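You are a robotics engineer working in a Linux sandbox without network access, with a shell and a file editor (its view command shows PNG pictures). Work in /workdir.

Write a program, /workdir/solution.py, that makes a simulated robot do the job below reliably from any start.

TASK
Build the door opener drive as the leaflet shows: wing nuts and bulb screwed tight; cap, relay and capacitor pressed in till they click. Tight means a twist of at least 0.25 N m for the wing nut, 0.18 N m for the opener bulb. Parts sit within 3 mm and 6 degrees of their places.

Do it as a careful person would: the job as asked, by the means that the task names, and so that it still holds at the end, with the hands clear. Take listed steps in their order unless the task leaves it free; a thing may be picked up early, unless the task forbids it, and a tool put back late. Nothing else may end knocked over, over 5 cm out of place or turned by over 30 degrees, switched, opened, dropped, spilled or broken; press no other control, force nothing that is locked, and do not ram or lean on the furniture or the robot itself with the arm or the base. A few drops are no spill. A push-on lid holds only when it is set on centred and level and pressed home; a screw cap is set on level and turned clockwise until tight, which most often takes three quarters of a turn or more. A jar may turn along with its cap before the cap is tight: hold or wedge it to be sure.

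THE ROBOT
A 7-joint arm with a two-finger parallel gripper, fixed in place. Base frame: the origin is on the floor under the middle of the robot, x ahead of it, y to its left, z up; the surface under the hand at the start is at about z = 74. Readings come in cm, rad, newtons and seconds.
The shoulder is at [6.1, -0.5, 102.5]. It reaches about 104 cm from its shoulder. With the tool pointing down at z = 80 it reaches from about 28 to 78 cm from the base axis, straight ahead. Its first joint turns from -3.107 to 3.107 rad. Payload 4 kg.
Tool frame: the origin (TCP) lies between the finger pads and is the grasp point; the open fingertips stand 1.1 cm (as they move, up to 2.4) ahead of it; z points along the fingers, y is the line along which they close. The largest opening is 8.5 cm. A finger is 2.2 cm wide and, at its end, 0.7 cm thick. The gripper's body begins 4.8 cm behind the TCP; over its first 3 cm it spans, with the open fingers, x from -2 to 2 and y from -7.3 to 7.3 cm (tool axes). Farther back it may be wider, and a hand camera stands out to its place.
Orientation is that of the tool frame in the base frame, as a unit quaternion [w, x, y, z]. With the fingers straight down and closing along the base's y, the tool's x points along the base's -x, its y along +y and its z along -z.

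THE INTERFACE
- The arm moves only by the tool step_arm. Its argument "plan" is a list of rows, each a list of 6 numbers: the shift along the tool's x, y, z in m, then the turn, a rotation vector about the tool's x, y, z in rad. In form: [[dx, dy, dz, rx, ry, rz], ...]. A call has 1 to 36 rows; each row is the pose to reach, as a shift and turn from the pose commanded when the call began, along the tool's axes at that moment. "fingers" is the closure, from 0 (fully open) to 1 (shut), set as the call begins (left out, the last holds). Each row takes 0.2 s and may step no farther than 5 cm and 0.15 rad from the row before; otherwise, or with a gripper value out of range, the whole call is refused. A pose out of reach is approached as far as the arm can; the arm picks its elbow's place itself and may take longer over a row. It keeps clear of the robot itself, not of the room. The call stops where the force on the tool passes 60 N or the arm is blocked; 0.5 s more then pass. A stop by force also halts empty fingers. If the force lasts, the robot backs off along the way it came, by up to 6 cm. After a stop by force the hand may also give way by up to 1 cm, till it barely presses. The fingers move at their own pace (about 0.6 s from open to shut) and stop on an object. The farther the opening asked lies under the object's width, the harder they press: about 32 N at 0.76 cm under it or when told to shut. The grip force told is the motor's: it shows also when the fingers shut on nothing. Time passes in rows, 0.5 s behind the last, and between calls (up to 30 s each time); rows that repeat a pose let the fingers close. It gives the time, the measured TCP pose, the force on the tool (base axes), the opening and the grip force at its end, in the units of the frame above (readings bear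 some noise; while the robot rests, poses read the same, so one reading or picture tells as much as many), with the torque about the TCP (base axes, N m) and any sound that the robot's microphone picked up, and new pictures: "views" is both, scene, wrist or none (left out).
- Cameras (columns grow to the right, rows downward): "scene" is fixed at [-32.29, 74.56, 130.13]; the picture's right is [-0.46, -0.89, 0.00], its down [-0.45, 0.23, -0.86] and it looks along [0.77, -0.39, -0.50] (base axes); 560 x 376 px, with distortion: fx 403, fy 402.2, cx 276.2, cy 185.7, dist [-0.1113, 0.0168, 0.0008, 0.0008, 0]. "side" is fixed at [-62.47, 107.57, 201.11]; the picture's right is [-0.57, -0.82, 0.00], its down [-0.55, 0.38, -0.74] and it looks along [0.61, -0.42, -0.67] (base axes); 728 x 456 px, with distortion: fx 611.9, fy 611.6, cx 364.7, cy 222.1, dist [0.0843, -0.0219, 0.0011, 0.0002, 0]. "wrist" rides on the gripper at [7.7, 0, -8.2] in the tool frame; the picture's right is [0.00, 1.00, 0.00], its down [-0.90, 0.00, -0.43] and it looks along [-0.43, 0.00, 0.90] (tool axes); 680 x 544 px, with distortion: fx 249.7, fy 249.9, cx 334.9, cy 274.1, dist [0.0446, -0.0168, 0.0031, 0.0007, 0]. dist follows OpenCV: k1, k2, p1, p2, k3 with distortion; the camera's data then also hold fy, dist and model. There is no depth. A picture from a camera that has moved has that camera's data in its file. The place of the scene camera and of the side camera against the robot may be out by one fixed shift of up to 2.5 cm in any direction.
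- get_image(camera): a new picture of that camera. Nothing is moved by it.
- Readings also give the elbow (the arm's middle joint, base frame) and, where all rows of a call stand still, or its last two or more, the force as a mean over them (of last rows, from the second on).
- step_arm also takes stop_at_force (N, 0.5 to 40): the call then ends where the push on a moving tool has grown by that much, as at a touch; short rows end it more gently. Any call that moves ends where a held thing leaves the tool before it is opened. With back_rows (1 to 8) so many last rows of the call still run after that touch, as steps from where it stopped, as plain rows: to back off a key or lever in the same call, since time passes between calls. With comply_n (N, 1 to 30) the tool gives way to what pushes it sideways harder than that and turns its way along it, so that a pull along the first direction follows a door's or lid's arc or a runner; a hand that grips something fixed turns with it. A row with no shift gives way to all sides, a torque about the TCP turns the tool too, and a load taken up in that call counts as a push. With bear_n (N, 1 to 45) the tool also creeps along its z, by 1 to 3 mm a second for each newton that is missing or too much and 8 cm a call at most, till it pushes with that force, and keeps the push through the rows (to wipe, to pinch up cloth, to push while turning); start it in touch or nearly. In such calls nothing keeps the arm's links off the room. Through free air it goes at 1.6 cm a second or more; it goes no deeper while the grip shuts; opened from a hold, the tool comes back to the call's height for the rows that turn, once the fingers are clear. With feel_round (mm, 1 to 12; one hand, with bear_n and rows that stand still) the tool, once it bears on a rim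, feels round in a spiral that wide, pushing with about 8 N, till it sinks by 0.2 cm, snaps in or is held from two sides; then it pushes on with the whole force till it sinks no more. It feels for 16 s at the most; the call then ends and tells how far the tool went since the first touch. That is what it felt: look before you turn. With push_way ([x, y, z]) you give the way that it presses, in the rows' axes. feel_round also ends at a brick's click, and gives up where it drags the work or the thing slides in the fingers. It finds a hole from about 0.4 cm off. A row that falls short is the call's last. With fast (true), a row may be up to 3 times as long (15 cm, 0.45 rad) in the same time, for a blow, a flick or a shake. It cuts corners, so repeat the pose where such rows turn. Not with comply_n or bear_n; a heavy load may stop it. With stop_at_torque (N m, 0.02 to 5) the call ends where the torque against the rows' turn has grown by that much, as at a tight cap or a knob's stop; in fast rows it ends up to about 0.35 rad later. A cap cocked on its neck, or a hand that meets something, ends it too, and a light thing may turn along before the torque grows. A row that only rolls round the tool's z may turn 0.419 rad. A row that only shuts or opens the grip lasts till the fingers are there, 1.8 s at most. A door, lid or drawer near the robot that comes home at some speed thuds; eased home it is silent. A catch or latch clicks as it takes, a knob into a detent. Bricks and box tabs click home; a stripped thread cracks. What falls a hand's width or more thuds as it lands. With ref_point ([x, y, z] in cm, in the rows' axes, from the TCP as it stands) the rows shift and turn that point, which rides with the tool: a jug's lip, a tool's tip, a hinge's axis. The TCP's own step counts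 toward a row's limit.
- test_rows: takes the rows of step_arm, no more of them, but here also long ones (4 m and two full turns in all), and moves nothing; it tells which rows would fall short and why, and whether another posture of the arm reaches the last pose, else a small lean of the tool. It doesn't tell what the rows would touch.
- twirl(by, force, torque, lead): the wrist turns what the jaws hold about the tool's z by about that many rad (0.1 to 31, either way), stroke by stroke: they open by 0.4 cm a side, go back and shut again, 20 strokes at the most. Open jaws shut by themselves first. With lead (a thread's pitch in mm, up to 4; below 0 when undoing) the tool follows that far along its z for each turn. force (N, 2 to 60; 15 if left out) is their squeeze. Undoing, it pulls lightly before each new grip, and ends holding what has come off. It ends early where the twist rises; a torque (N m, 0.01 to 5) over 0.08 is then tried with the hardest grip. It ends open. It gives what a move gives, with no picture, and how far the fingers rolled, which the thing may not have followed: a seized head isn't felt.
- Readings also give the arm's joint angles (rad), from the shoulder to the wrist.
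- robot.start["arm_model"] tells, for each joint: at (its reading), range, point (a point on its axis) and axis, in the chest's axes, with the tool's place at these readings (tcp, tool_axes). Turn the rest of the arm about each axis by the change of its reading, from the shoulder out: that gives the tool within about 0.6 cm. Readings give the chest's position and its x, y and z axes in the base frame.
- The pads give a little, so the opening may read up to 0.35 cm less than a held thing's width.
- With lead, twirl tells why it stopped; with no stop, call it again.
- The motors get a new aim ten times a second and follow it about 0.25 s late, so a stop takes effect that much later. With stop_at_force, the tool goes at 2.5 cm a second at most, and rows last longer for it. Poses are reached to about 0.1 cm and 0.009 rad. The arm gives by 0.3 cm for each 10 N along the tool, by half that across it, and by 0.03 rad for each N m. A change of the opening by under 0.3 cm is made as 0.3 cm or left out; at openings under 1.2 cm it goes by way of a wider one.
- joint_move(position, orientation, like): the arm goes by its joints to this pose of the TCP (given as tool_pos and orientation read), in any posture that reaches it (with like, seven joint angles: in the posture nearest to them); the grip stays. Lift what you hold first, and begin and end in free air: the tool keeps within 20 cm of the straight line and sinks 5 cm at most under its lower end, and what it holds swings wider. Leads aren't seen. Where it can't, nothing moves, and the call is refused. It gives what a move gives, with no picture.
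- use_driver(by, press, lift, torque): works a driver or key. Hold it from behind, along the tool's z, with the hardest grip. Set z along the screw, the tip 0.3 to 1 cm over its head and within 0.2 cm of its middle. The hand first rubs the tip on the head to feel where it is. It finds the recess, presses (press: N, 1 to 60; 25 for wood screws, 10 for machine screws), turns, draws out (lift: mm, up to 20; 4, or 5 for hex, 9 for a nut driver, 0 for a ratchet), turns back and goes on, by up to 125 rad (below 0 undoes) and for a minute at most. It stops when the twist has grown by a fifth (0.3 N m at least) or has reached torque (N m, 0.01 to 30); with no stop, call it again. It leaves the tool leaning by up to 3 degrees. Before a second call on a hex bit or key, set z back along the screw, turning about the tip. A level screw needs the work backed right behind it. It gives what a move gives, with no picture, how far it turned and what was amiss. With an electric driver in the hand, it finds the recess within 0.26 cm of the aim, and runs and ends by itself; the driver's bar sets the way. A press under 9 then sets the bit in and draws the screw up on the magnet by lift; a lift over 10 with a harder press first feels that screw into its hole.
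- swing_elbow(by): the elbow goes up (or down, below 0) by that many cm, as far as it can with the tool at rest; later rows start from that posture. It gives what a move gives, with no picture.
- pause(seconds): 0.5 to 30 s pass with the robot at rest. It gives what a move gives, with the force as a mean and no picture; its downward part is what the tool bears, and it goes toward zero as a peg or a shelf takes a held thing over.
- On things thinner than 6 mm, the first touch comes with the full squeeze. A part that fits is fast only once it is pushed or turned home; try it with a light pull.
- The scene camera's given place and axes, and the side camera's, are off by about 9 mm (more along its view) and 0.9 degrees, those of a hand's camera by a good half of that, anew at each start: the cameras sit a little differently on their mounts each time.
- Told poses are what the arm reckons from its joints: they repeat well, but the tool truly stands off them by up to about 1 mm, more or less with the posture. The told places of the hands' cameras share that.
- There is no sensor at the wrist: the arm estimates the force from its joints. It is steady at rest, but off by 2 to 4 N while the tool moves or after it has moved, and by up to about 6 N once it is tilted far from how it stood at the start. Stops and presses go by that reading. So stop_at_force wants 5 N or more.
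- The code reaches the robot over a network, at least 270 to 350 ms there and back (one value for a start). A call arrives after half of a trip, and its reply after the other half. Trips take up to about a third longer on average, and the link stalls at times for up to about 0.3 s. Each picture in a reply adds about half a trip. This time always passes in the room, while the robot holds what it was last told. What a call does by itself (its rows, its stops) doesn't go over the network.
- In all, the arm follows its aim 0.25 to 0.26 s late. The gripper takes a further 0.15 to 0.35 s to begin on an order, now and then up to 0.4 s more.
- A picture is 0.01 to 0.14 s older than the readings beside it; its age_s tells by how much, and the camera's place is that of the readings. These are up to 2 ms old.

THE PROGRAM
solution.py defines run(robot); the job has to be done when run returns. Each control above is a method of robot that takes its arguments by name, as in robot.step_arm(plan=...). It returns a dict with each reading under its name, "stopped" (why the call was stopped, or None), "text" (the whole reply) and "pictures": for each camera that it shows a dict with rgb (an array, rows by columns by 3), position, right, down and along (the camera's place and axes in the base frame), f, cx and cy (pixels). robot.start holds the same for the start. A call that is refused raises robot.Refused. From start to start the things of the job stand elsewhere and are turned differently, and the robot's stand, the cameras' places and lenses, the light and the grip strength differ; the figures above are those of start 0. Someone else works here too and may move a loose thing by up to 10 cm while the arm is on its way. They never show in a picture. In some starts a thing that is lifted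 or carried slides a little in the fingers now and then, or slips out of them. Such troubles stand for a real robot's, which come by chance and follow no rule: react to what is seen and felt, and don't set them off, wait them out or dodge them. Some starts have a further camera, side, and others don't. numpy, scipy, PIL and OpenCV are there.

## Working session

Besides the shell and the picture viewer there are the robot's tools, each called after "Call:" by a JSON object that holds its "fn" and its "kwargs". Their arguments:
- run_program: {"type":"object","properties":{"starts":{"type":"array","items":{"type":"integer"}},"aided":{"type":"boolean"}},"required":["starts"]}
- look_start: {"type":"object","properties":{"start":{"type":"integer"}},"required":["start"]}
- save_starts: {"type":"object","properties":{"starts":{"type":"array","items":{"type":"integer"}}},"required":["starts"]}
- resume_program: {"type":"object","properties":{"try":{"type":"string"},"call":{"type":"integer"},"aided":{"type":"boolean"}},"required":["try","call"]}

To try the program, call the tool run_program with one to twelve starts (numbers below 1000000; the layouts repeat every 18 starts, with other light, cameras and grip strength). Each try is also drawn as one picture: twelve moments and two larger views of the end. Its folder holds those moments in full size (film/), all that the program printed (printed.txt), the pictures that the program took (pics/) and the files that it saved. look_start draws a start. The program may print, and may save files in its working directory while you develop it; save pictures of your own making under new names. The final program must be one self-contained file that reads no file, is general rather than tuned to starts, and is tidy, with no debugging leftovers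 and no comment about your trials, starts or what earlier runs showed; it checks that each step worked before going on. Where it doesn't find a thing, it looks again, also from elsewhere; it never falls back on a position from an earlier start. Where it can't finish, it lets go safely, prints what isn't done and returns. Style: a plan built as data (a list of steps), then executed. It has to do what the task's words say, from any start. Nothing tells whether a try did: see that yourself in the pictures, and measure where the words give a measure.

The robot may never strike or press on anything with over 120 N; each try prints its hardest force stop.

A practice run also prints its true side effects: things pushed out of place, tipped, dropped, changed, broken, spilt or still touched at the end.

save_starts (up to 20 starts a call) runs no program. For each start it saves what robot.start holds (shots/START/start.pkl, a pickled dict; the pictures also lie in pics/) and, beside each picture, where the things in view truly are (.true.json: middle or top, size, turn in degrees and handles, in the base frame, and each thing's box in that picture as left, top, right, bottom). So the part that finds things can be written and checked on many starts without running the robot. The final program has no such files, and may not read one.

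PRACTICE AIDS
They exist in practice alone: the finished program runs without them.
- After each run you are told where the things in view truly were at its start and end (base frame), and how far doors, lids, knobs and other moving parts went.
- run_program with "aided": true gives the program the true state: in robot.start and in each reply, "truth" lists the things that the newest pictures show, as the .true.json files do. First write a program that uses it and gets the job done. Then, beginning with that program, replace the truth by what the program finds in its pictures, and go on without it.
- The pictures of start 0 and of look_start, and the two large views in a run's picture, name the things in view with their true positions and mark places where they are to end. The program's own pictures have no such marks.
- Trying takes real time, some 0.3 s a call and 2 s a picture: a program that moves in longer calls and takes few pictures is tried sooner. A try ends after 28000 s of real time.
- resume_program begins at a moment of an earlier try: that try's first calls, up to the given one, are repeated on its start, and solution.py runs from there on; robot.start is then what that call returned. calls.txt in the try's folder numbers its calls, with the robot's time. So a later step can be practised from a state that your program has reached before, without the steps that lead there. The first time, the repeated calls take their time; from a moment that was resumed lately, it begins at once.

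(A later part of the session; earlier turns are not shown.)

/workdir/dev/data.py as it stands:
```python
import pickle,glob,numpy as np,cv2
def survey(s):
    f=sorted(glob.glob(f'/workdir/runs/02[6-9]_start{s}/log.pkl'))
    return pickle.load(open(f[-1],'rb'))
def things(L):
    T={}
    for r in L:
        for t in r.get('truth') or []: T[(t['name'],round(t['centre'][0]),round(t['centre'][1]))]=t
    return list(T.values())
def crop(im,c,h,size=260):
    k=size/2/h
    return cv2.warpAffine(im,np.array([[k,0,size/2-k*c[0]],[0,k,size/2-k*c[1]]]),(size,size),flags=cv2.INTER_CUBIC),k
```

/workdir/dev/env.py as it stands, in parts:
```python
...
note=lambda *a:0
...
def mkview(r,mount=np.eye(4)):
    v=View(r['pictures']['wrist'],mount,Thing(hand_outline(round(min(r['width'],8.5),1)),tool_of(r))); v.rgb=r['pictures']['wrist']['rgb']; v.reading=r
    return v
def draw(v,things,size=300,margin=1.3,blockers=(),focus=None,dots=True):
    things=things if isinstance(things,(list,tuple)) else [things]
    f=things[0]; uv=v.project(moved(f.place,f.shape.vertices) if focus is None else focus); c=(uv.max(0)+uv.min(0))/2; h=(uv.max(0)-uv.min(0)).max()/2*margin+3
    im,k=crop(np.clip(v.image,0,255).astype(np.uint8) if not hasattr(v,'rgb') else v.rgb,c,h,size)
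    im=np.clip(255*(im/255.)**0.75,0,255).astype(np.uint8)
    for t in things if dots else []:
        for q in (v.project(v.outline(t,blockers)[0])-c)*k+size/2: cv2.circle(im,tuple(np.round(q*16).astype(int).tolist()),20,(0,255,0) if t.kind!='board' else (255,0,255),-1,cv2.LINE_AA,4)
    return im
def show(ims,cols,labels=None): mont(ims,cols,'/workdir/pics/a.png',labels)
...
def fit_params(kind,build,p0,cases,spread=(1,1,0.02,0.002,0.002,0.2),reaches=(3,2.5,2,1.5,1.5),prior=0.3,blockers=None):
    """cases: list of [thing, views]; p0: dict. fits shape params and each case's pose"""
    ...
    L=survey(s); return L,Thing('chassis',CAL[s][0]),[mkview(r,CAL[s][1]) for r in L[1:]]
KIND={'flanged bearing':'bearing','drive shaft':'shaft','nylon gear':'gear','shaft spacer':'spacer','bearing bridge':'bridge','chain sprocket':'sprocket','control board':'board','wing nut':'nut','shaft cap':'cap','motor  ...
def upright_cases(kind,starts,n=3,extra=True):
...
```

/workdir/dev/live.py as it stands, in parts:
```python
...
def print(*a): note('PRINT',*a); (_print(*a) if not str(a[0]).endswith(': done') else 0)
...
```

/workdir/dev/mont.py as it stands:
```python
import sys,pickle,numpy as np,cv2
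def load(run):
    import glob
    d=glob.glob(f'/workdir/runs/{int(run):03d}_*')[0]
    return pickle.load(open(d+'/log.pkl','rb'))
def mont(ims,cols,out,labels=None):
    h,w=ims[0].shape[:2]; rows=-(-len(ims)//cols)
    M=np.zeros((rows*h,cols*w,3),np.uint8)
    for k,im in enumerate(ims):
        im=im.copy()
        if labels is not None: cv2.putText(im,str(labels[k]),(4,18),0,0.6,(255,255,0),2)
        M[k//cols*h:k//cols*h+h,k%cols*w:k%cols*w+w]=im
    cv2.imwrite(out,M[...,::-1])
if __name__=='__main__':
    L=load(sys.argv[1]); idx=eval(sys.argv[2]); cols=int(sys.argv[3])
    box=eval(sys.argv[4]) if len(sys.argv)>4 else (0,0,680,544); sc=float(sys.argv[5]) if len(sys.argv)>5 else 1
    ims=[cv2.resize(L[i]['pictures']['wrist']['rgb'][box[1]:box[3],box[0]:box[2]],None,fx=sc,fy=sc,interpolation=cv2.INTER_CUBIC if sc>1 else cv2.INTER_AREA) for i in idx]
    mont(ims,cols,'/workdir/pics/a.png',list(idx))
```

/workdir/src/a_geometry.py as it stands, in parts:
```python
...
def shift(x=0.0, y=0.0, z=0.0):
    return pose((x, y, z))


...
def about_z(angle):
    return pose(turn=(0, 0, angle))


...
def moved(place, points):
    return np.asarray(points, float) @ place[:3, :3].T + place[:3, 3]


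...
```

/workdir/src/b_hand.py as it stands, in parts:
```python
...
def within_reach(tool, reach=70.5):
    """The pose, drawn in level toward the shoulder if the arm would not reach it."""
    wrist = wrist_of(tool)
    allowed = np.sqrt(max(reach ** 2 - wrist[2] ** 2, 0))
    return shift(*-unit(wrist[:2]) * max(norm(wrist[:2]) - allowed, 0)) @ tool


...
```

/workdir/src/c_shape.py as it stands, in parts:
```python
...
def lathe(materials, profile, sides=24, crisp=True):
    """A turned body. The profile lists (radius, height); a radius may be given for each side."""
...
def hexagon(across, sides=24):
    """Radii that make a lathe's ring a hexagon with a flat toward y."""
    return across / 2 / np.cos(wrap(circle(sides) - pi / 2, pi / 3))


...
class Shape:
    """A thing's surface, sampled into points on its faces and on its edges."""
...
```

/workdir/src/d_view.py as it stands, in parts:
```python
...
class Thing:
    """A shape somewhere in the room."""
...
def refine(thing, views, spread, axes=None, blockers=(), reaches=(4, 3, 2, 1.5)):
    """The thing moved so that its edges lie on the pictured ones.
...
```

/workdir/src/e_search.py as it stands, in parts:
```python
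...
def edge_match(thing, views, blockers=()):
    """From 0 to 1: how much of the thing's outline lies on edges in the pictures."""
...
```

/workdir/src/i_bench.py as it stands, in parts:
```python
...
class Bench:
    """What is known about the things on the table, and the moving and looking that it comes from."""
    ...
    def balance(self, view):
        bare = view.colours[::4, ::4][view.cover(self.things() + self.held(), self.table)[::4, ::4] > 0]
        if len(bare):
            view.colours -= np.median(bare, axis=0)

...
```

```bash
cd /workdir; grep -v -e " snug" -e " stroke" runs/028_start5/log.txt | cut -c1-210
```

```text
   3      7 chassis 0.78 [0.52 0.78]
  30     74 table 0.66
  30     74 leaflet 0.70
  30     74 find board 0.89 <[72.94 10.15 74.82] tilt95.3 yaw-6 err[-0.36  0.15  0.02] t95 y-6.0>
  30     74 find gear 0.80 <[28.5  51.61 75.61] tilt0.0 yaw16 err[-0.2  -0.19  0.01] t0 y19.0>
  30     74 find bulb 0.68 <[85.04 26.99 76.02] tilt80.0 yaw129 err[-0.26  0.09  0.12] t80 y171.0>
  30     74 find capacitor 0.73 <[61.9   4.21 75.73] tilt90.0 yaw-7 err[-0.2   0.11  0.03] t90 y-97.0>
  30     74 find relay 0.82 <[79.05 -2.29 75.48] tilt0.0 yaw22 err[-0.25  0.21 -0.02] t0 y-159.0>
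  30     74 find cap 0.81 <[57.   -2.69 74.78] tilt0.0 yaw-4 err[-0.2   0.11 -0.02] t0 y69.0>
  30     74 find bearing 0.82 <[22.54 42.9  75.07] tilt0.0 yaw7 err[-0.16 -0.1   0.07] t0 y102.0>
  30     74 find bearing 0.74 <[42.81 60.21 75.05] tilt0.0 yaw-7 err[-0.29 -0.29  0.05] t0 y-41.0>
  30     74 find bridge 0.84 <[24.16 63.04 75.24] tilt0.8 yaw45 err[-0.24 -0.26 -0.06] t0 y45.0>
  30     74 find jig 0.73 <[76.48 17.39 75.81] tilt0.1 yaw-45>
  30     74 find stand 0.59 <[37.57 58.81 76.25] tilt0.0 yaw44>
  30     74 find sprocket 0.70 <[63.44 39.73 74.83] tilt0.0 yaw45 err[-0.46 -0.07  0.03] t0 y45.0>
  30     74 find nut 0.74 <[48.48  9.35 74.98] tilt0.0 yaw138 err[-0.22  0.05 -0.02] t0 y137.0>
  30     74 find nut 0.69 <[37.51 18.59 74.98] tilt0.0 yaw129 err[-0.19 -0.01 -0.02] t0 y130.0>
  30     74 find spacer 0.77 <[13.01 62.91 74.6 ] tilt0.0 yaw4 err[-0.19 -0.29  0.  ] t0 y59.0>
  30     74 step lower bearing
  34     96 sight bearing 0.86 <[22.59 42.92 75.07] tilt0.0 yaw-5 err[-0.11 -0.08  0.07] t0 y102.0> pic11
  34     96 sighted bearing 0.86 <[22.59 42.91 75.06] tilt0.0 yaw-4 err[-0.11 -0.09  0.06] t0 y102.0>
  34     96 carry w2.72 0>0 c0.1 open4.7/4.7 seat=True
  38    103 width 2.69 2.72 0.06
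  42    111 load 0.65 <[45.52 33.65 78.77] tilt2.0 yaw-105 err[-0.18  0.05 -0.03] t0 y120.0> pic12 [-0.01  0.08 -0.02] [-0.3 -1.7 -0. ]
  42    111 chassis 0.67 [0.02 0.04] 0.00
  44    116 lowered 0.14 stopped in row 11: the force on the tool changed by as much as was asked; the commanded pose now lies on the row's line, as far along as the tool got [ 0.6  0.2 -1. ] 0
  47    120 chassis 0.75 [-0.01 -0.02] -0.01
  47    120 fitted lower bearing 0.72 <[45.55 33.69 75.73] tilt0.5 yaw-105 err[-0.25 -0.01 -0.07] t0 y120.0> pic13 [0.02 0.01 0.03]
  47    120 PRINT lower bearing: done
  47    120 step shaft
  51    128 sight shaft 0.57 <[37.69 58.93 80.39] tilt0.9 yaw51 err[-0.11 -0.07 -0.01] t0 y-45.0> pic14
  51    128 sighted shaft 0.57 <[37.69 58.92 80.39] tilt0.9 yaw50 err[-0.11 -0.08 -0.01] t0 y-45.0>
  51    128 carry w1.2 1>0 c0.5 open3.2/3.2 seat=True
  55    135 width 1.23 1.20 0.06
  60    150 load 0.42 <[45.57 33.7  84.49] tilt0.5 yaw16 err[-0.23 -0.   -0.01] t1 y100.0> pic15 [ 0.03 -0.01 -0.03] [ 0.4 -0.1 -0.3]
  60    150 chassis 0.72 [0.02 0.03] -0.02
  62    155 lowered 0.10 None [-1.3 -2.8  5.2] 0
  65    160 chassis 0.73 [ 0.01 -0.01] -0.02
  65    160 fitted shaft 0.44 <[45.57 33.69 80.26] tilt0.5 yaw18 err[-0.23 -0.01 -0.04] t0 y99.0> pic16 [ 0.03 -0.03 -0.  ]
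  65    160 PRINT shaft: done
  65    160 step gear
  69    174 sight gear 0.85 <[28.54 51.69 75.6 ] tilt0.0 yaw16 err[-0.16 -0.11  0.  ] t0 y19.0> pic17
  69    174 sighted gear 0.85 <[28.54 51.69 75.6 ] tilt0.0 yaw19 err[-0.16 -0.11  0.  ] t0 y19.0>
  69    174 carry w2.58 0>0 c0.2 open4.6/4.6 seat=True
  73    182 width 2.60 2.58 0.07
  77    189 load 0.40 <[45.49 33.66 89.52] tilt6.3 yaw-165 err[-0.31 -0.04  0.02] t0 y-45.0> pic18 [0.04 0.04 0.01] [-0.  -6.1 -0.5]
  77    189 chassis 0.78 [-0.03 -0.01] 0.05
  79    194 lowered 7.25 stopped in row 14: the force on the tool changed by as much as was asked; the commanded pose now lies on the row's line, as far along as the tool got [-0.2 -1.8  0.4] 0
  80    212 felt 7.13 [0.09 0.07] None
  81    213 lowered 7.14 stopped in row 5: the force on the tool changed by as much as was asked; the commanded pose now lies on the row's line, as far along as the tool got [-0.3 -1.2 -1.1] 0
  82    223 felt -0.68 [0.33 0.1 ] None
  83    225 lowered -0.61 None [-0.2 -0.9 -1.8] 0
  86    229 chassis 0.79 [-0.01 -0.02] -0.01
  86    229 fitted gear 0.63 <[45.54 33.69 78.08] tilt0.3 yaw-163 err[-0.26 -0.11 -0.42] t0 y-44.0> pic19 [ 0.01  0.01 -0.28]
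  86    229 PRINT gear: done
  86    229 step spacer
  91    237 sight spacer 0.80 <[13.07 63.06 74.6 ] tilt0.0 yaw11 err[-0.13 -0.14 -0.  ] t0 y59.0> pic20
  91    237 sighted spacer 0.80 <[13.07 63.05 74.6 ] tilt0.0 yaw11 err[-0.13 -0.15 -0.  ] t0 y59.0>
  91    237 carry w2.2 0>0 c0.4 open4.2/4.2 seat=True
  95    244 width 2.21 2.20 0.06
  99    252 load 0.55 <[45.56 33.63 88.45] tilt0.4 yaw-104 err[-0.14 -0.07 -0.15] t1 y78.0> pic21 [-0.1   0.05  0.1 ] [-0.   0.1 -0.2]
  99    252 chassis 0.79 [ 0.01 -0.  ] 0.01
 101    262 lowered 0.06 None [-0.5 -1.2  4.1] 0
 104    267 chassis 0.78 [0.02 0.02] 0.02
 104    267 fitted spacer 0.44 <[45.53 33.71 80.49] tilt0.1 yaw-105 err[-0.17 -0.09 -0.21] t0 y78.0> pic22 [-0.04 -0.02 -0.06]
 104    267 PRINT spacer: done
 104    267 step bridge
 108    277 sight bridge 0.86 <[24.22 63.12 75.23] tilt1.0 yaw45 err[-0.18 -0.18 -0.07] t0 y45.0> pic23
 108    277 sighted bridge 0.86 <[24.24 63.15 75.21] tilt0.9 yaw45 err[-0.16 -0.15 -0.09] t0 y45.0>
 108    277 carry w3.56 1>0 c0.2 open5.6/5.6 seat=True
 112    285 width 3.61 3.56 0.04
 117    294 load 0.62 <[45.59 33.79 88.31] tilt1.2 yaw-45 err[-0.11 -0.01 -0.19] t1 y-45.0> pic24 [0.02 0.05 0.07] [ 0.4 -1.  -0.2]
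 117    294 chassis 0.75 [ 0.01 -0.02] -0.06
 119    301 lowered 0.03 None [-0.7 -2.8  4.4] 0
 122    306 chassis 0.76 [-0.02  0.02] -0.00
 122    306 fitted bridge 0.75 <[45.58 33.69 81.98] tilt1.1 yaw-45 err[-0.12 -0.01 -0.22] t0 y-45.0> pic25 [ 0.04 -0.01 -0.13]
 122    306 PRINT bridge: done
 122    306 step left wing nut
 127    314 sight nut 0.82 <[37.44 18.6  74.98] tilt0.0 yaw130 err[-0.26  0.   -0.02] t0 y130.0> pic26
 127    314 sighted nut 0.82 <[37.44 18.6  74.98] tilt0.0 yaw130 err[-0.26  0.   -0.02] t0 y130.0>
 127    314 carry w0.39 0>0 c0.1 open3.2/3.2 seat=True
 131    321 width 0.39 0.39 0.07
 136    330 load 0.41 <[41.57 37.85 85.98] tilt0.6 yaw-90 err[-0.13  0.05 -0.12] t1 y90.0> pic27 [ 0.08  0.01 -0.  ] [ 0.1 -0.6  0.8]
 136    330 chassis 0.77 [0.03 0.  ] 0.08
 138    333 lowered 0.07 None [-0.8 -0.9  6.8] 0
 178    423 chassis 0.80 [-0.    0.02] -0.03
 178    423 fitted left wing nut 0.61 <[41.49 37.8  83.43] tilt0.6 yaw-122 err[-0.11 -0.   -0.17] t0 y58.0> pic28 [-0.   -0.01 -0.02]
 178    423 PRINT left wing nut: done
 178    423 step right wing nut
 183    431 sight nut 0.85 <[48.54  9.38 74.98] tilt0.0 yaw138 err[-0.16  0.08 -0.02] t0 y137.0> pic29
 183    431 sighted nut 0.85 <[48.55  9.38 74.98] tilt0.0 yaw138 err[-0.15  0.08 -0.02] t0 y137.0>
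 183    431 carry w0.39 0>0 c0.1 open3.2/3.2 seat=True
 187    438 width 0.39 0.39 0.03
 192    449 load 0.40 <[49.72 29.59 86.01] tilt3.3 yaw-107 err[-0.18  0.09  0.01] t1 y-105.0> pic30 [ 0.02  0.04 -0.02] [-0.1 -2.9  2.7]
 192    449 chassis 0.79 [-0.04 -0.03] 0.00
 194    452 lowered 0.13 stopped in row 6: the force on the tool changed by as much as was asked; the commanded pose now lies on the row's line, as far along as the tool got [ 0.3  1.7 -0.4] 0
 238    546 chassis 0.82 [ 0.   -0.01] -0.02
 238    546 fitted right wing nut 0.61 <[49.66 29.6  83.33] tilt0.2 yaw-142 err[-0.24  0.   -0.27] t0 y-142.0> pic31 [ 0.   -0.01 -0.13]
 238    546 PRINT right wing nut: done
 238    546 step upper bearing
 242    551 sight bearing 0.86 <[42.95 60.41 75.05] tilt0.0 yaw-18 err[-0.15 -0.09  0.05] t0 y-41.0> pic32
 242    551 sighted bearing 0.86 <[42.95 60.4  75.05] tilt0.0 yaw-18 err[-0.15 -0.1   0.05] t0 y-41.0>
 242    551 carry w2.72 8>7 c0.6 open4.7/4.7 seat=True
 246    559 width 2.77 2.72 0.04
 250    566 load 0.59 <[45.57 33.69 88.9 ] tilt1.4 yaw-135 err[-0.13 -0.01 -0.1 ] t1 y-54.0> pic33 [-0.01  0.03  0.08] [-0.1  1.6 -0. ]
 250    566 chassis 0.81 [-0.    0.01] 0.04
 252    574 lowered 0.13 None [-1.2 -1.4  4.2] 0
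 255    579 chassis 0.81 [ 0.   -0.01] 0.00
 255    579 fitted upper bearing 0.74 <[45.62 33.75 82.56] tilt0.6 yaw-134 err[-0.08  0.05  0.16] t0 y-54.0> pic34 [0.03 0.09 0.3 ]
 255    579 PRINT upper bearing: done
 255    579 step sprocket
 259    587 sight sprocket 0.62 <[63.73 39.83 74.83] tilt0.0 yaw45 err[-0.17  0.03  0.03] t0 y45.0> pic35
 259    587 sighted sprocket 0.62 <[63.73 39.83 74.83] tilt0.0 yaw45 err[-0.17  0.03  0.03] t0 y45.0>
 259    587 carry w2.4 8>7 c0.7 open4.4/4.4 seat=True
 263    595 width 2.41 2.40 0.03
 267    602 load 0.46 <[45.62 33.69 88.82] tilt0.2 yaw-164 err[-0.08 -0.01  0.12] t0 y76.0> pic36 [ 0.13  0.03 -0.03] [ 0.1 -0.2 -0.1]
 267    602 chassis 0.82 [0.04 0.01] -0.06
 269    608 lowered 0.30 stopped in row 19: the force on the tool changed by as much as was asked; the commanded pose now lies on the row's line, as far along as the tool got [-0.5 -1.4  0.5] 0
 272    612 chassis 0.83 [-0.01  0.03] 0.00
 272    612 fitted sprocket 0.50 <[45.61 33.68 84.84] tilt0.9 yaw-165 err[ 0.01 -0.02  0.54] t0 y75.0> pic37 [0.07 0.04 0.7 ]
 272    612 PRINT sprocket: done
 272    612 step cap
 276    621 sight cap 0.83 <[57.05 -2.66 74.78] tilt0.0 yaw4 err[-0.15  0.14 -0.02] t0 y69.0> pic38
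 276    621 sighted cap 0.83 <[57.05 -2.67 74.78] tilt0.0 yaw4 err[-0.15  0.13 -0.02] t0 y69.0>
 276    621 carry w1.76 0>0 c0.1 open3.8/3.8 seat=True
 280    629 width 1.79 1.76 0.07
 284    639 load 0.65 <[45.64 33.76 88.79] tilt2.1 yaw15 err[-0.16 -0.04 -0.01] t0 y-145.0> pic39 [-0.06  0.03 -0.03] [ 0.1  1.5 -0.1]
 284    639 chassis 0.77 [0.01 0.01] -0.02
 286    643 lowered 0.14 None [ 0.9 -1.7  5.7] 0
 287    645   >> heard: snap
 287    645 lowered 0.71 None [-2.6 -4.3 21.2] 1
 290    650 chassis 0.76 [ 0.01 -0.01] -0.02
 290    650 fitted cap 0.58 <[45.58 33.74 86.04] tilt0.5 yaw14 err[-0.22 -0.06  0.04] t0 y-145.0> pic40 [-0.   -0.01  0.11]
 290    650 PRINT cap: done
 290    650 step board
 294    664 sight board 0.90 <[73.09 10.14 74.67] tilt95.7 yaw-6 err[-0.21  0.14 -0.13] t95 y-6.0> pic41
 294    664 sighted board 0.90 <[73.12 10.14 74.67] tilt95.7 yaw-6 err[-0.18  0.14 -0.13] t95 y-6.0>
 294    664 carry w6.97 6>6 c1.6 open8.5/8.5 seat=False
 298    672 width 7.00 6.97 0.05
 308    697 sight board 0.89 <[50.42  6.93 74.74] tilt95.4 yaw-44 err[-0.08  0.23 -0.06] t95 y-44.0> pic42
 308    697 sighted board 0.89 <[50.42  6.93 74.74] tilt95.3 yaw-44 err[-0.08  0.23 -0.06] t95 y-44.0>
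 308    697 carry w6.05 88>8 c8.8 open8.1/8.1 seat=True
 312    705 width 5.99 6.05 0.05
 314    709 REFUSED joint_move it found no way there; nothing moved
 318    723 load 0.78 <[52.68 38.6  83.23] tilt0.7 yaw-44 err[-0.22  0.   -0.07] t0 y-45.0> pic43 [0.03 0.04 0.07] [-0.5 -0.  -0.5]
 318    723 chassis 0.78 [-0.03 -0.  ] 0.04
 320    730 lowered -0.07 None [-0.4 -0.7  3.8] 1
 323    734 chassis 0.75 [0.04 0.01] -0.00
 323    734 fitted board 0.74 <[52.51 38.59 77.81] tilt0.1 yaw-45 err[-0.19 -0.01 -0.09] t0 y-45.0> pic44 [-0.05 -0.03 -0.03]
 323    734 PRINT board: done
 323    734 step bulb
 327    751 sight bulb 0.67 <[84.96 26.93 76.  ] tilt80.0 yaw128 err[-0.34  0.03  0.1 ] t80 y171.0> pic45
 327    751 sighted bulb 0.67 <[84.97 26.95 75.98] tilt80.1 yaw128 err[-0.33  0.05  0.08] t80 y171.0>
 327    751 carry w4.5 32>33 c3.6 open6.5/6.5 seat=False
 331    762 width 4.48 4.50 0.12
 333    766 REFUSED joint_move it found no way there; nothing moved
 344    798 sight bulb 0.82 <[21.93 49.04 75.97] tilt80.0 yaw2 err[-0.27 -0.16  0.07] t80 y43.0> pic46
 344    798 sighted bulb 0.82 <[21.93 49.06 75.95] tilt80.0 yaw2 err[-0.27 -0.14  0.05] t80 y43.0>
 344    798 carry w4.5 35>45 c5.5 open6.5/6.5 seat=True
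 348    807 width 4.48 4.50 0.04
 353    827 load 0.48 <[59.55 28.67 83.19] tilt0.9 yaw-59 err[-0.15  0.07  0.09] t1 y-71.0> pic47 [-0.11  0.06  0.01] [ 0.2 -0.5 -0.2]
 353    827 chassis 0.78 [-0.06  0.  ] 0.13
 355    831 lowered 0.14 stopped in row 10: the force on the tool changed by as much as was asked; the commanded pose now lies on the row's line, as far along as the tool got [ 0.6 -0.5  1. ] 1
 358    836 chassis 0.80 [ 0.01 -0.03] 0.03
 358    836 fitted bulb 0.79 <[59.44 28.82 80.34] tilt0.4 yaw-58 err[-0.16  0.02 -0.16] t0 y-71.0> pic48 [-0.02  0.    0.99]
 364    846 width 4.45 4.50 0.07
 394    914 chassis 0.72 [0.   0.05] -0.22
 394    914 fitted bulb 0.77 <[59.46 28.79 79.41] tilt0.2 yaw141 err[-0.14 -0.01  0.01] t0 y-71.0> pic49 [ 0.02 -0.    0.1 ]
 394    914 PRINT bulb: done
 394    914 step capacitor
 398    929 sight capacitor 0.74 <[61.99  4.23 75.73] tilt90.0 yaw-7 err[-0.11  0.13  0.03] t90 y-97.0> pic50
 398    929 sighted capacitor 0.74 <[61.99  4.23 75.73] tilt90.1 yaw-7 err[-0.11  0.13  0.03] t90 y-97.0>
 398    929 carry w3.4 53>38 c5.4 open5.4/5.4 seat=True
 402    937 width 3.39 3.40 0.08
 407    952 load 0.44 <[52.62 22.02 81.41] tilt1.5 yaw150 err[ 0.12 -0.18  0.21] t0 y-30.0> pic51 [ 0.25 -0.   -0.36] [ 0.2 -1.2 -0.4]
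 407    952 chassis 0.64 [-0.03  0.03] 0.08
 409    958 lowered 0.23 stopped in row 14: the force on the tool changed by as much as was asked; the commanded pose now lies on the row's line, as far along as the tool got [ 4.7 -1.1  1.9] 1
 410    959   >> heard: snap
 410    959 lowered 0.65 stopped in row 5: the force on the tool changed by as much as was asked; the commanded pose now lies on the row's line, as far along as the tool got [ 4.2 -3.4 -1.3] 2
 413    964 chassis 0.66 [-0.   -0.06] 0.02
 413    964 fitted capacitor 0.56 <[52.22 22.27 77.31] tilt1.7 yaw147 err[-0.28  0.07 -0.19] t0 y-30.0> pic52 [ 0.01  0.01 -0.19]
 413    964 PRINT capacitor: done
 413    964 step relay
 417    972 sight relay 0.87 <[79.17 -2.39 75.48] tilt0.0 yaw21 err[-0.13  0.11 -0.02] t0 y-159.0> pic53
 417    972 sighted relay 0.87 <[79.16 -2.39 75.47] tilt0.0 yaw21 err[-0.14  0.11 -0.03] t0 y-159.0>
 417    972 carry w2.78 8>7 c1.1 open4.8/4.8 seat=True
 421    979 width 2.80 2.78 0.11
 425    988 load 0.46 <[35.09 38.33 78.61] tilt1.6 yaw-135 err[-0.31 -0.07 -0.19] t0 y-135.0> pic54 [-0.11  0.03  0.23] [0.1 1.6 0.3]
 425    988 chassis 0.65 [ 0.11 -0.03] -0.00
 427    992 lowered 0.05 stopped in row 8: the force on the tool changed by as much as was asked; the commanded pose now lies on the row's line, as far along as the tool got [-1.4  0.  -0.1] 2
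 428    994   >> heard: snap
 428    994 lowered 0.66 None [-6.6 -5.7 18.8] 3
 431    999 chassis 0.73 [0.   0.01] -0.01
 431    999 fitted relay 0.77 <[35.16 38.3  76.25] tilt1.0 yaw-134 err[-0.24 -0.2  -0.25] t0 y-134.0> pic55 [ 0.01 -0.02 -0.16]
 431    999 PRINT relay: done
```

View /workdir/runs/028_start5/film.png

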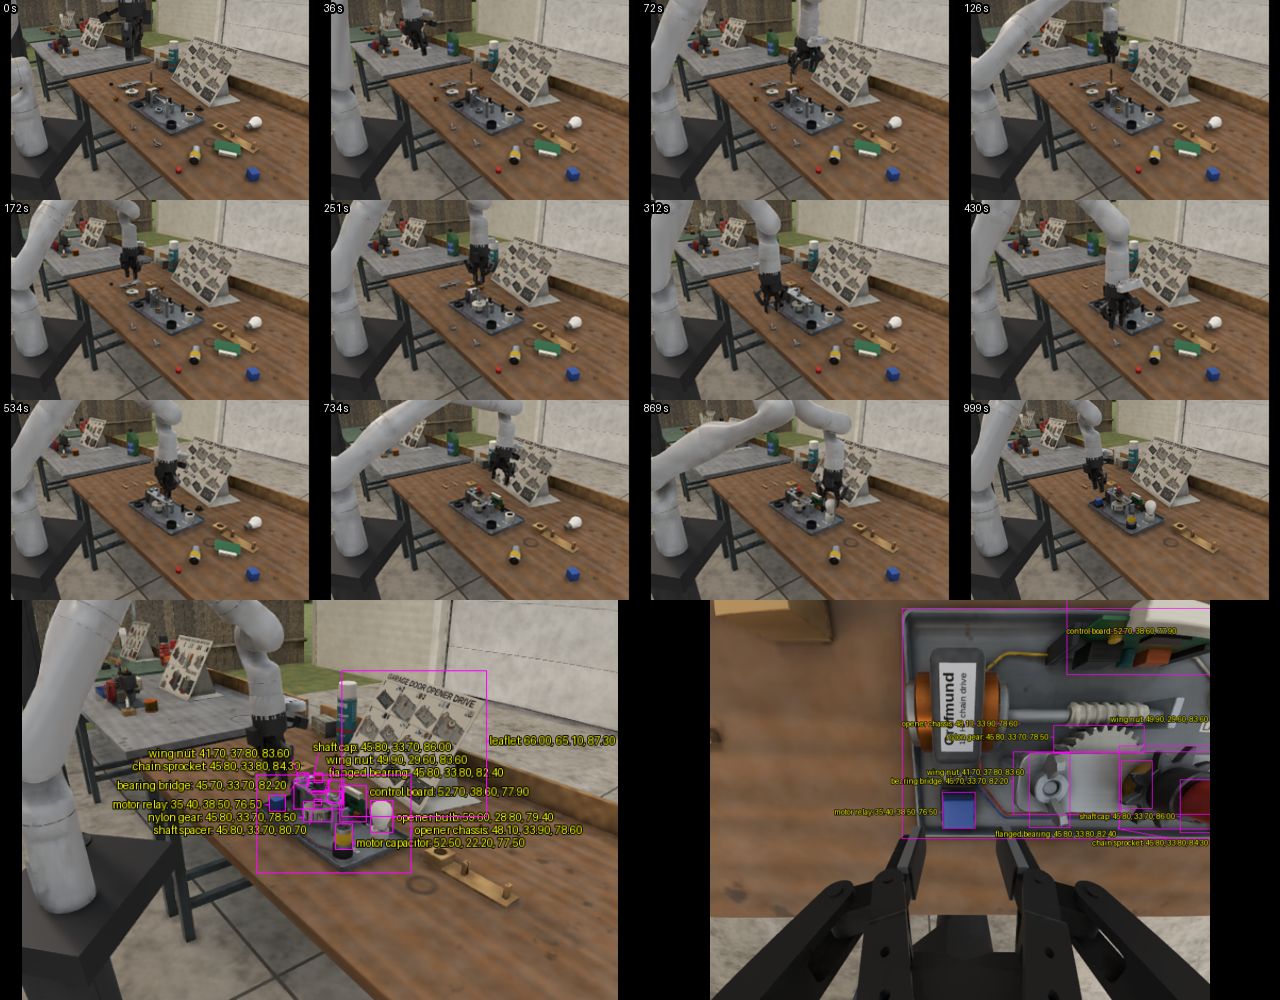

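```bash
cd /workdir; grep -e " snug" -e " stroke" runs/028_start5/log.txt | cut -c1-160 | sed 's/stopped in row \([0-9]*\).*amount asked[^[]* /STOP\1 /' | cut -c1-100 | awk '{printf "%s | ", $0; if (NR%2==0) print ""}' | tr -s ' '
cat >> dev/env.py <<'E'
def run_data(run):
    d=glob.glob(f'/workdir/runs/{run}')[0]; L=pickle.load(open(d+'/log.pkl','rb')); E=pickle.load(open(d+'/events.pkl','rb'))
    for r in L:
        for p in r.get('pictures',{}).values():
            if isinstance(p['rgb'],bytes): p['rgb']=cv2.imdecode(np.frombuffer(p['rgb'],np.uint8),1)
    return L,E
def bench_at(L,e):
    B=Bench.__new__(Bench); th=lambda t:t and Thing(*t); B.arm=Arm.__new__(Arm); B.arm.clicks=0; B.arm.note(L[e['pic']])
    B.mount=e['mount']; B.table=th(e['table']); B.chassis=th(e['chassis']); B.loose=[th(t) for t in e['loose']]; B.fitted={PLAN[k]:th(v) for k,v in e['fitted'].items()}; B.load=th(e['load'])
    v=mkview(L[e['pic']],B.mount); B.balance(v); return B,v,[Thing(*t) for t in e['things']]
E
cat > /tmp/v.py <<'E'
exec(open('/workdir/dev/env.py').read())
L,E=run_data(sys.argv[1]); ims=[];lab=[]
for e in E:
    if e['pic'] in eval(sys.argv[2]) and e['tag'] in('sight','load','fitted'):
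        B,v,T=bench_at(L,e)
        for dots in ((0,1) if len(sys.argv)<4 else (1,)): ims.append(draw(v,T[0],320,1.25,dots=dots)); lab.append(e['pic'])
show(ims,4,lab)
E
python /tmp/v.py 028_start5 "(14,15,16,18,19,37)"
```

```text
 139 336 stroke 3.14 0.02 0.03 None 0.39 [-0.4 1.1 4.5] 86.54 | 143 347 stroke 3.14 0.06 -0.07 None 0.39 [0.2 1.2 1. ] 86.26 | 
 147 356 stroke 3.12 -0.10 -0.04 None 0.39 [-2.4 1.4 1.7] 86.20 | 151 366 stroke 3.12 0.06 -0.09 None 0.39 [0.2 2. 1. ] 86.11 | 
 155 376 stroke 3.14 -0.05 0.03 None 0.39 [1.3 2.8 1. ] 86.01 | 159 386 stroke 3.14 -0.13 -0.05 None 0.39 [-1. 2.5 0.4] 85.98 | 
 163 396 stroke 3.14 -0.03 -0.10 None 0.39 [0.7 0.3 1.6] 85.97 | 167 406 stroke 3.14 0.05 0.06 None 0.39 [-0.2 1.6 1.4] 85.91 | 
 171 414 stroke 3.14 -0.06 -0.21 STOP3 [ 1.3 0.9 -0.9] 85.8 | 172 415 snug 0.32 0.39 | 
 173 416 snug 0.50 0.45 | 174 417 snug 0.65 0.45 | 
 175 418 snug 0.70 0.45 | 195 456 stroke 3.14 0.07 -0.01 None 0.39 [-3. -4.1 -3.1] 86.61 | 
 199 466 stroke 3.14 -0.05 -0.10 None 0.39 [-1.6 0.3 -1.9] 86.49 | 203 476 stroke 3.14 -0.01 0.12 None 0.39 [-1.4 -1.6 -1. ] 86.46 | 
 207 486 stroke 3.10 -0.10 0.05 None 0.39 [-2.5 -0.8 -0.9] 86.38 | 211 496 stroke 3.14 -0.04 -0.02 None 0.39 [-2.3 -3.4 -1. ] 86.36 | 
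 215 505 stroke 3.14 0.03 0.01 None 0.39 [-2.1 -2.6 -1.8] 86.30 | 219 515 stroke 3.14 -0.06 -0.11 None 0.39 [-3.2 -2.3 -1.4] 86.21 | 
 223 525 stroke 3.14 -0.04 0.10 None 0.39 [-1.8 -2.4 -1.2] 86.13 | 227 533 stroke 3.14 0.01 -0.38 STOP4 [-1. -0.6 -0.9] 86.15 | 
 228 534 snug 0.10 0.39 | 229 535 snug 0.41 0.45 | 
 230 536 snug 0.42 0.45 | 231 537 snug 0.46 0.45 | 
 232 538 snug 0.59 0.45 | 233 539 snug 0.59 0.45 | 
 234 540 snug 0.63 0.48 | 235 541 snug 0.69 0.53 | 
 365 850 stroke 3.14 0.04 0.00 None 4.45 [-2.4 -1.1 -0.4] 83.17 | 366 853 stroke 2.33 0.00 0.11 None 4.45 [-0.7 -1.2 -1.9] 83.03 | 
 370 862 stroke 2.19 -0.02 0.00 None 4.45 [-4. -3.3 -1.3] 82.85 | 374 874 stroke 3.13 -0.13 0.02 None 4.45 [-3. 0.8 -0.7] 82.74 | 
 378 885 stroke 3.14 -0.03 -0.11 None 4.48 [-5.2 -1.5 -0.7] 82.48 | 382 896 stroke 3.14 -0.09 -0.17 None 4.45 [-1.1 0. -2.2] 82.34 | 
 386 905 stroke 3.14 -0.06 -0.10 STOP8 [ 2.6 -2.2 0.5] 82.2 | 387 906 snug 0.38 4.45 | 
 388 907 snug 0.39 4.45 | 389 908 snug 0.46 4.45 | 
 390 909 snug 0.40 4.45 | 391 910 snug 1.03 4.45 | 
```

View /workdir/pics/a.png

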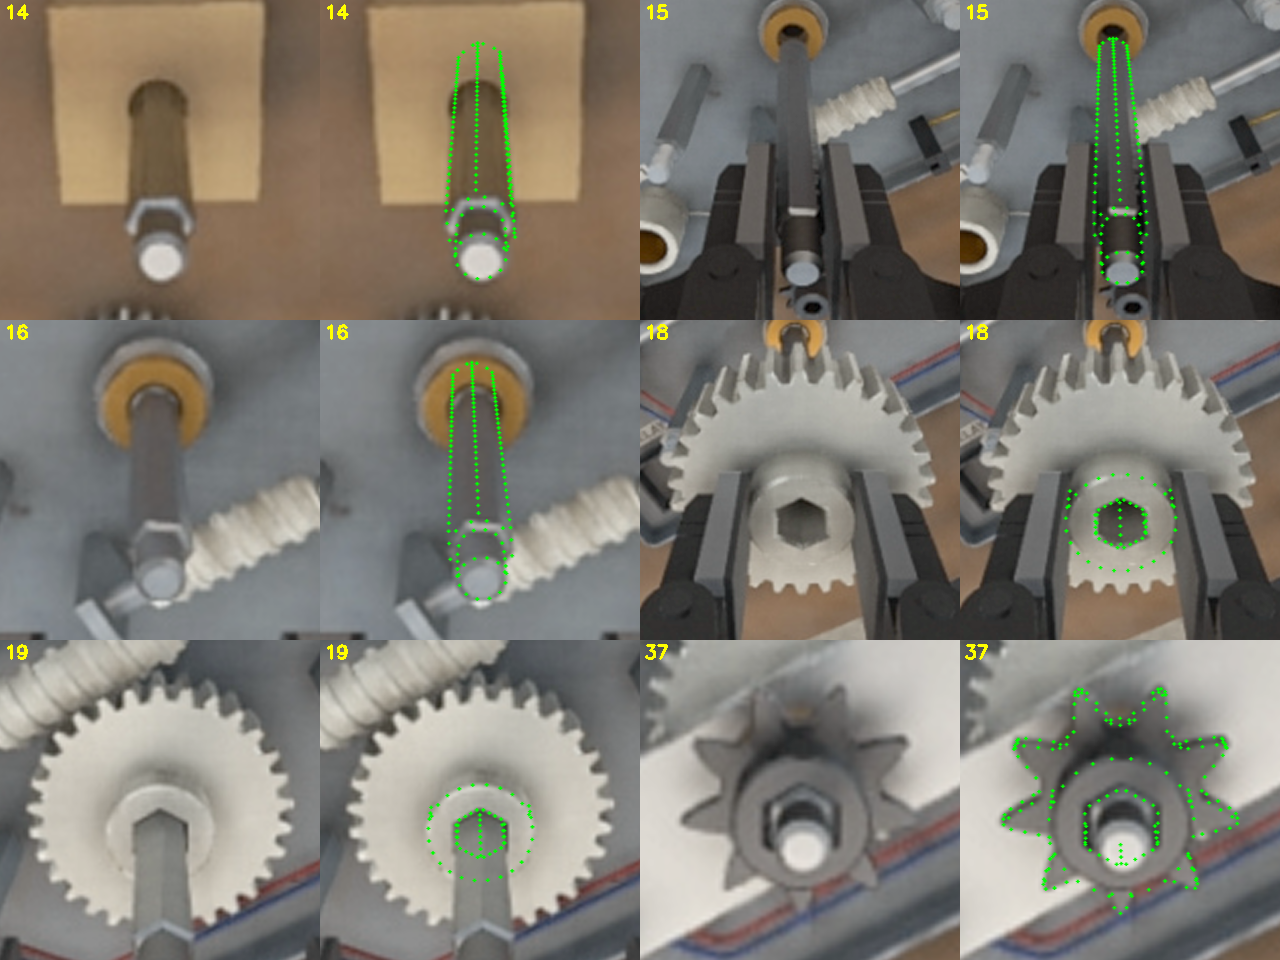

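```bash
cd /workdir; cat > /tmp/f.py <<'E'
exec(open('/workdir/dev/env.py').read())
L,E=run_data('028_start5'); cases=[]
for e in E:
    if e['tag'] in('sighted','fitted') and e['pic'] in (14,16,19,22,25,28,31,34):
        B,v,T=bench_at(L,e); t=[k for k in L[e['pic']]['truth'] if k['name']=='drive shaft'][0]
        if e['pic']==14: p=T[0].place[:3,3]
        else: p=moved(B.chassis.place,(*BOSS,0.4))
        cases.append([Thing('shoulder',shift(*p)@about_z(radians(t['yaw']))),[v],e['pic'],t['yaw']])
def build(P): return Shape(lathe("steel",[(hexagon(P.a,12),P.h-0.4),(hexagon(P.a,12),P.h),(P.r,P.h)],12),lathe("steel",[(P.r,P.h),(P.r,P.t-0.12),(P.q,P.t),(0,P.t)],20),spacing=0.15)
cs=[c[:2] for c in cases]
P=fit_params('shoulder',build,dict(a=1.11,h=10.7,r=0.43,t=11.8,q=0.33),cs,spread=(0.1,0.1,0.02,0.002,0.002,0.02),reaches=(2,1.5,1.5,1.5),prior=0.1)
ims=[]
for c,k in zip(cs,cases):
    t,v=c[0],c[1][0]; ims.append(draw(v,t,240,1.3))
    sc=[edge_match(refine(replace(t,place=t.place@about_z(radians(a))),[v],(0.1,0.1,0.02,0.002,0.002,0.002),reaches=(2,1.5)),[v]) for a in range(-30,30,5)]
    print(k[2:],np.round(sc,2),np.argmax(sc)*5-30)
show(ims,4)
E
python /tmp/f.py
```

```text
shoulder res 0.294 a=1.10, h=10.60, r=0.41, t=11.90, q=0.32
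[14, -45.0] [0.6  0.58 0.59 0.6  0.61 0.62 0.63 0.63 0.63 0.61 0.59 0.58] 0
[16, 99.0] [0.47 0.47 0.46 0.5  0.51 0.53 0.53 0.53 0.53 0.51 0.49 0.48] 0
[19, 76.0] [0.48 0.48 0.49 0.49 0.51 0.53 0.56 0.54 0.51 0.48 0.48 0.48] 0
[22, 76.0] [0.45 0.45 0.48 0.5  0.51 0.52 0.55 0.53 0.52 0.51 0.48 0.45] 0
[25, 76.0] [0.41 0.42 0.42 0.42 0.43 0.43 0.44 0.44 0.45 0.43 0.42 0.42] 10
[28, 76.0] [0.49 0.49 0.5  0.49 0.5  0.52 0.52 0.51 0.5  0.5  0.49 0.49] 0
[31, 76.0] [0.47 0.47 0.47 0.49 0.5  0.53 0.53 0.52 0.51 0.49 0.49 0.48] 0
[34, 76.0] [0.5  0.52 0.53 0.54 0.55 0.57 0.58 0.57 0.56 0.54 0.53 0.51] 0
```

View /workdir/pics/a.png

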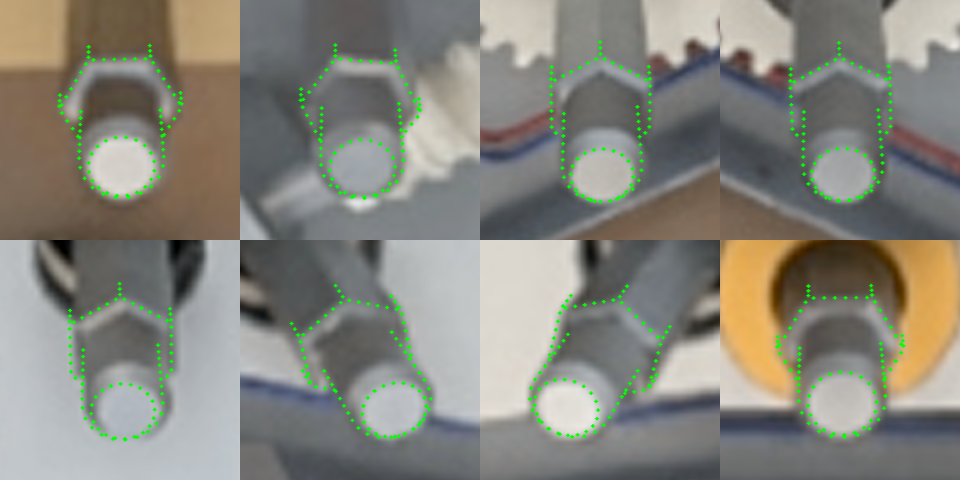

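```bash
cd /workdir; python - <<'E'
s=open('/tmp/f.py').read()
a=s.index('def build')
s=s[:a]+'''
for name,sh in dict(A=Shape(lathe("steel",[(hexagon(1.1,12),10.55),(hexagon(1.1,12),10.6),(0,10.6)],12),lathe("steel",[(0.43,10.6),(0.43,11.8),(0,11.8)],12,False),spacing=0.1),
   B=Shape(lathe("hole white",[(hexagon(1.1,12),10.55),(hexagon(1.1,12),10.6),(0,10.6)],12),lathe("steel",[(0.43,10.6),(0.43,11.8),(0,11.8)],12,False),spacing=0.1)).items():
  SHAPES['shoulder']=sh
  for t,(v,),pic,yaw in cases:
    F=[refine(replace(t,place=t.place@about_z(radians(a))),[v],(0.1,0.1,0.02,0.002,0.002,0.002),reaches=(3,2,1.5)) for a in range(-30,30,5)]
    sc=np.array([edge_match(f,[v]) for f in F]); c=(sc*np.exp(6j*np.radians(np.arange(-30,30,5)))).sum()
    print(name,pic,np.round(sc,2),np.argmax(sc)*5-30,round(np.degrees(np.angle(c))/6,1),round(abs(c),2))
'''
open('/tmp/f2.py','w').write(s)
E
python /tmp/f2.py
```

```text
A 14 [0.37 0.37 0.37 0.4  0.45 0.48 0.51 0.51 0.48 0.45 0.4  0.37] 0 2.4 0.45
A 16 [0.31 0.32 0.34 0.38 0.39 0.4  0.4  0.4  0.38 0.35 0.34 0.33] 0 -1.2 0.27
A 19 [0.25 0.26 0.27 0.31 0.32 0.36 0.38 0.37 0.34 0.29 0.28 0.26] 0 0.4 0.37
A 22 [0.24 0.27 0.28 0.33 0.37 0.4  0.42 0.39 0.34 0.29 0.26 0.24] 0 -1.8 0.52
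A 25 [0.21 0.21 0.23 0.23 0.24 0.27 0.27 0.27 0.26 0.24 0.21 0.21] -5 0.1 0.18
A 28 [0.25 0.25 0.26 0.26 0.27 0.28 0.27 0.28 0.27 0.26 0.26 0.25] -5 0.0 0.1
A 31 [0.19 0.21 0.19 0.2  0.2  0.22 0.24 0.24 0.24 0.22 0.2  0.19] 5 3.9 0.15
A 34 [0.27 0.26 0.28 0.3  0.33 0.35 0.35 0.35 0.34 0.32 0.29 0.27] -5 1.2 0.27
B 14 [0.37 0.37 0.37 0.4  0.45 0.48 0.51 0.51 0.47 0.44 0.41 0.37] 0 2.5 0.44
B 16 [0.31 0.32 0.33 0.37 0.39 0.4  0.4  0.39 0.38 0.35 0.33 0.32] 0 -1.9 0.28
B 19 [0.25 0.26 0.26 0.3  0.32 0.35 0.37 0.37 0.33 0.29 0.27 0.26] 0 0.5 0.35
B 22 [0.24 0.27 0.28 0.33 0.37 0.4  0.41 0.38 0.34 0.29 0.26 0.24] 0 -2.1 0.51
B 25 [0.21 0.21 0.23 0.23 0.24 0.27 0.27 0.27 0.26 0.24 0.21 0.21] -5 0.1 0.18
B 28 [0.25 0.25 0.26 0.27 0.27 0.28 0.27 0.27 0.27 0.26 0.26 0.25] -5 -1.0 0.09
B 31 [0.19 0.21 0.19 0.2  0.2  0.22 0.24 0.24 0.24 0.22 0.2  0.19] 5 3.9 0.16
B 34 [0.27 0.28 0.28 0.3  0.33 0.35 0.35 0.35 0.34 0.32 0.29 0.27] -5 1.0 0.26
```

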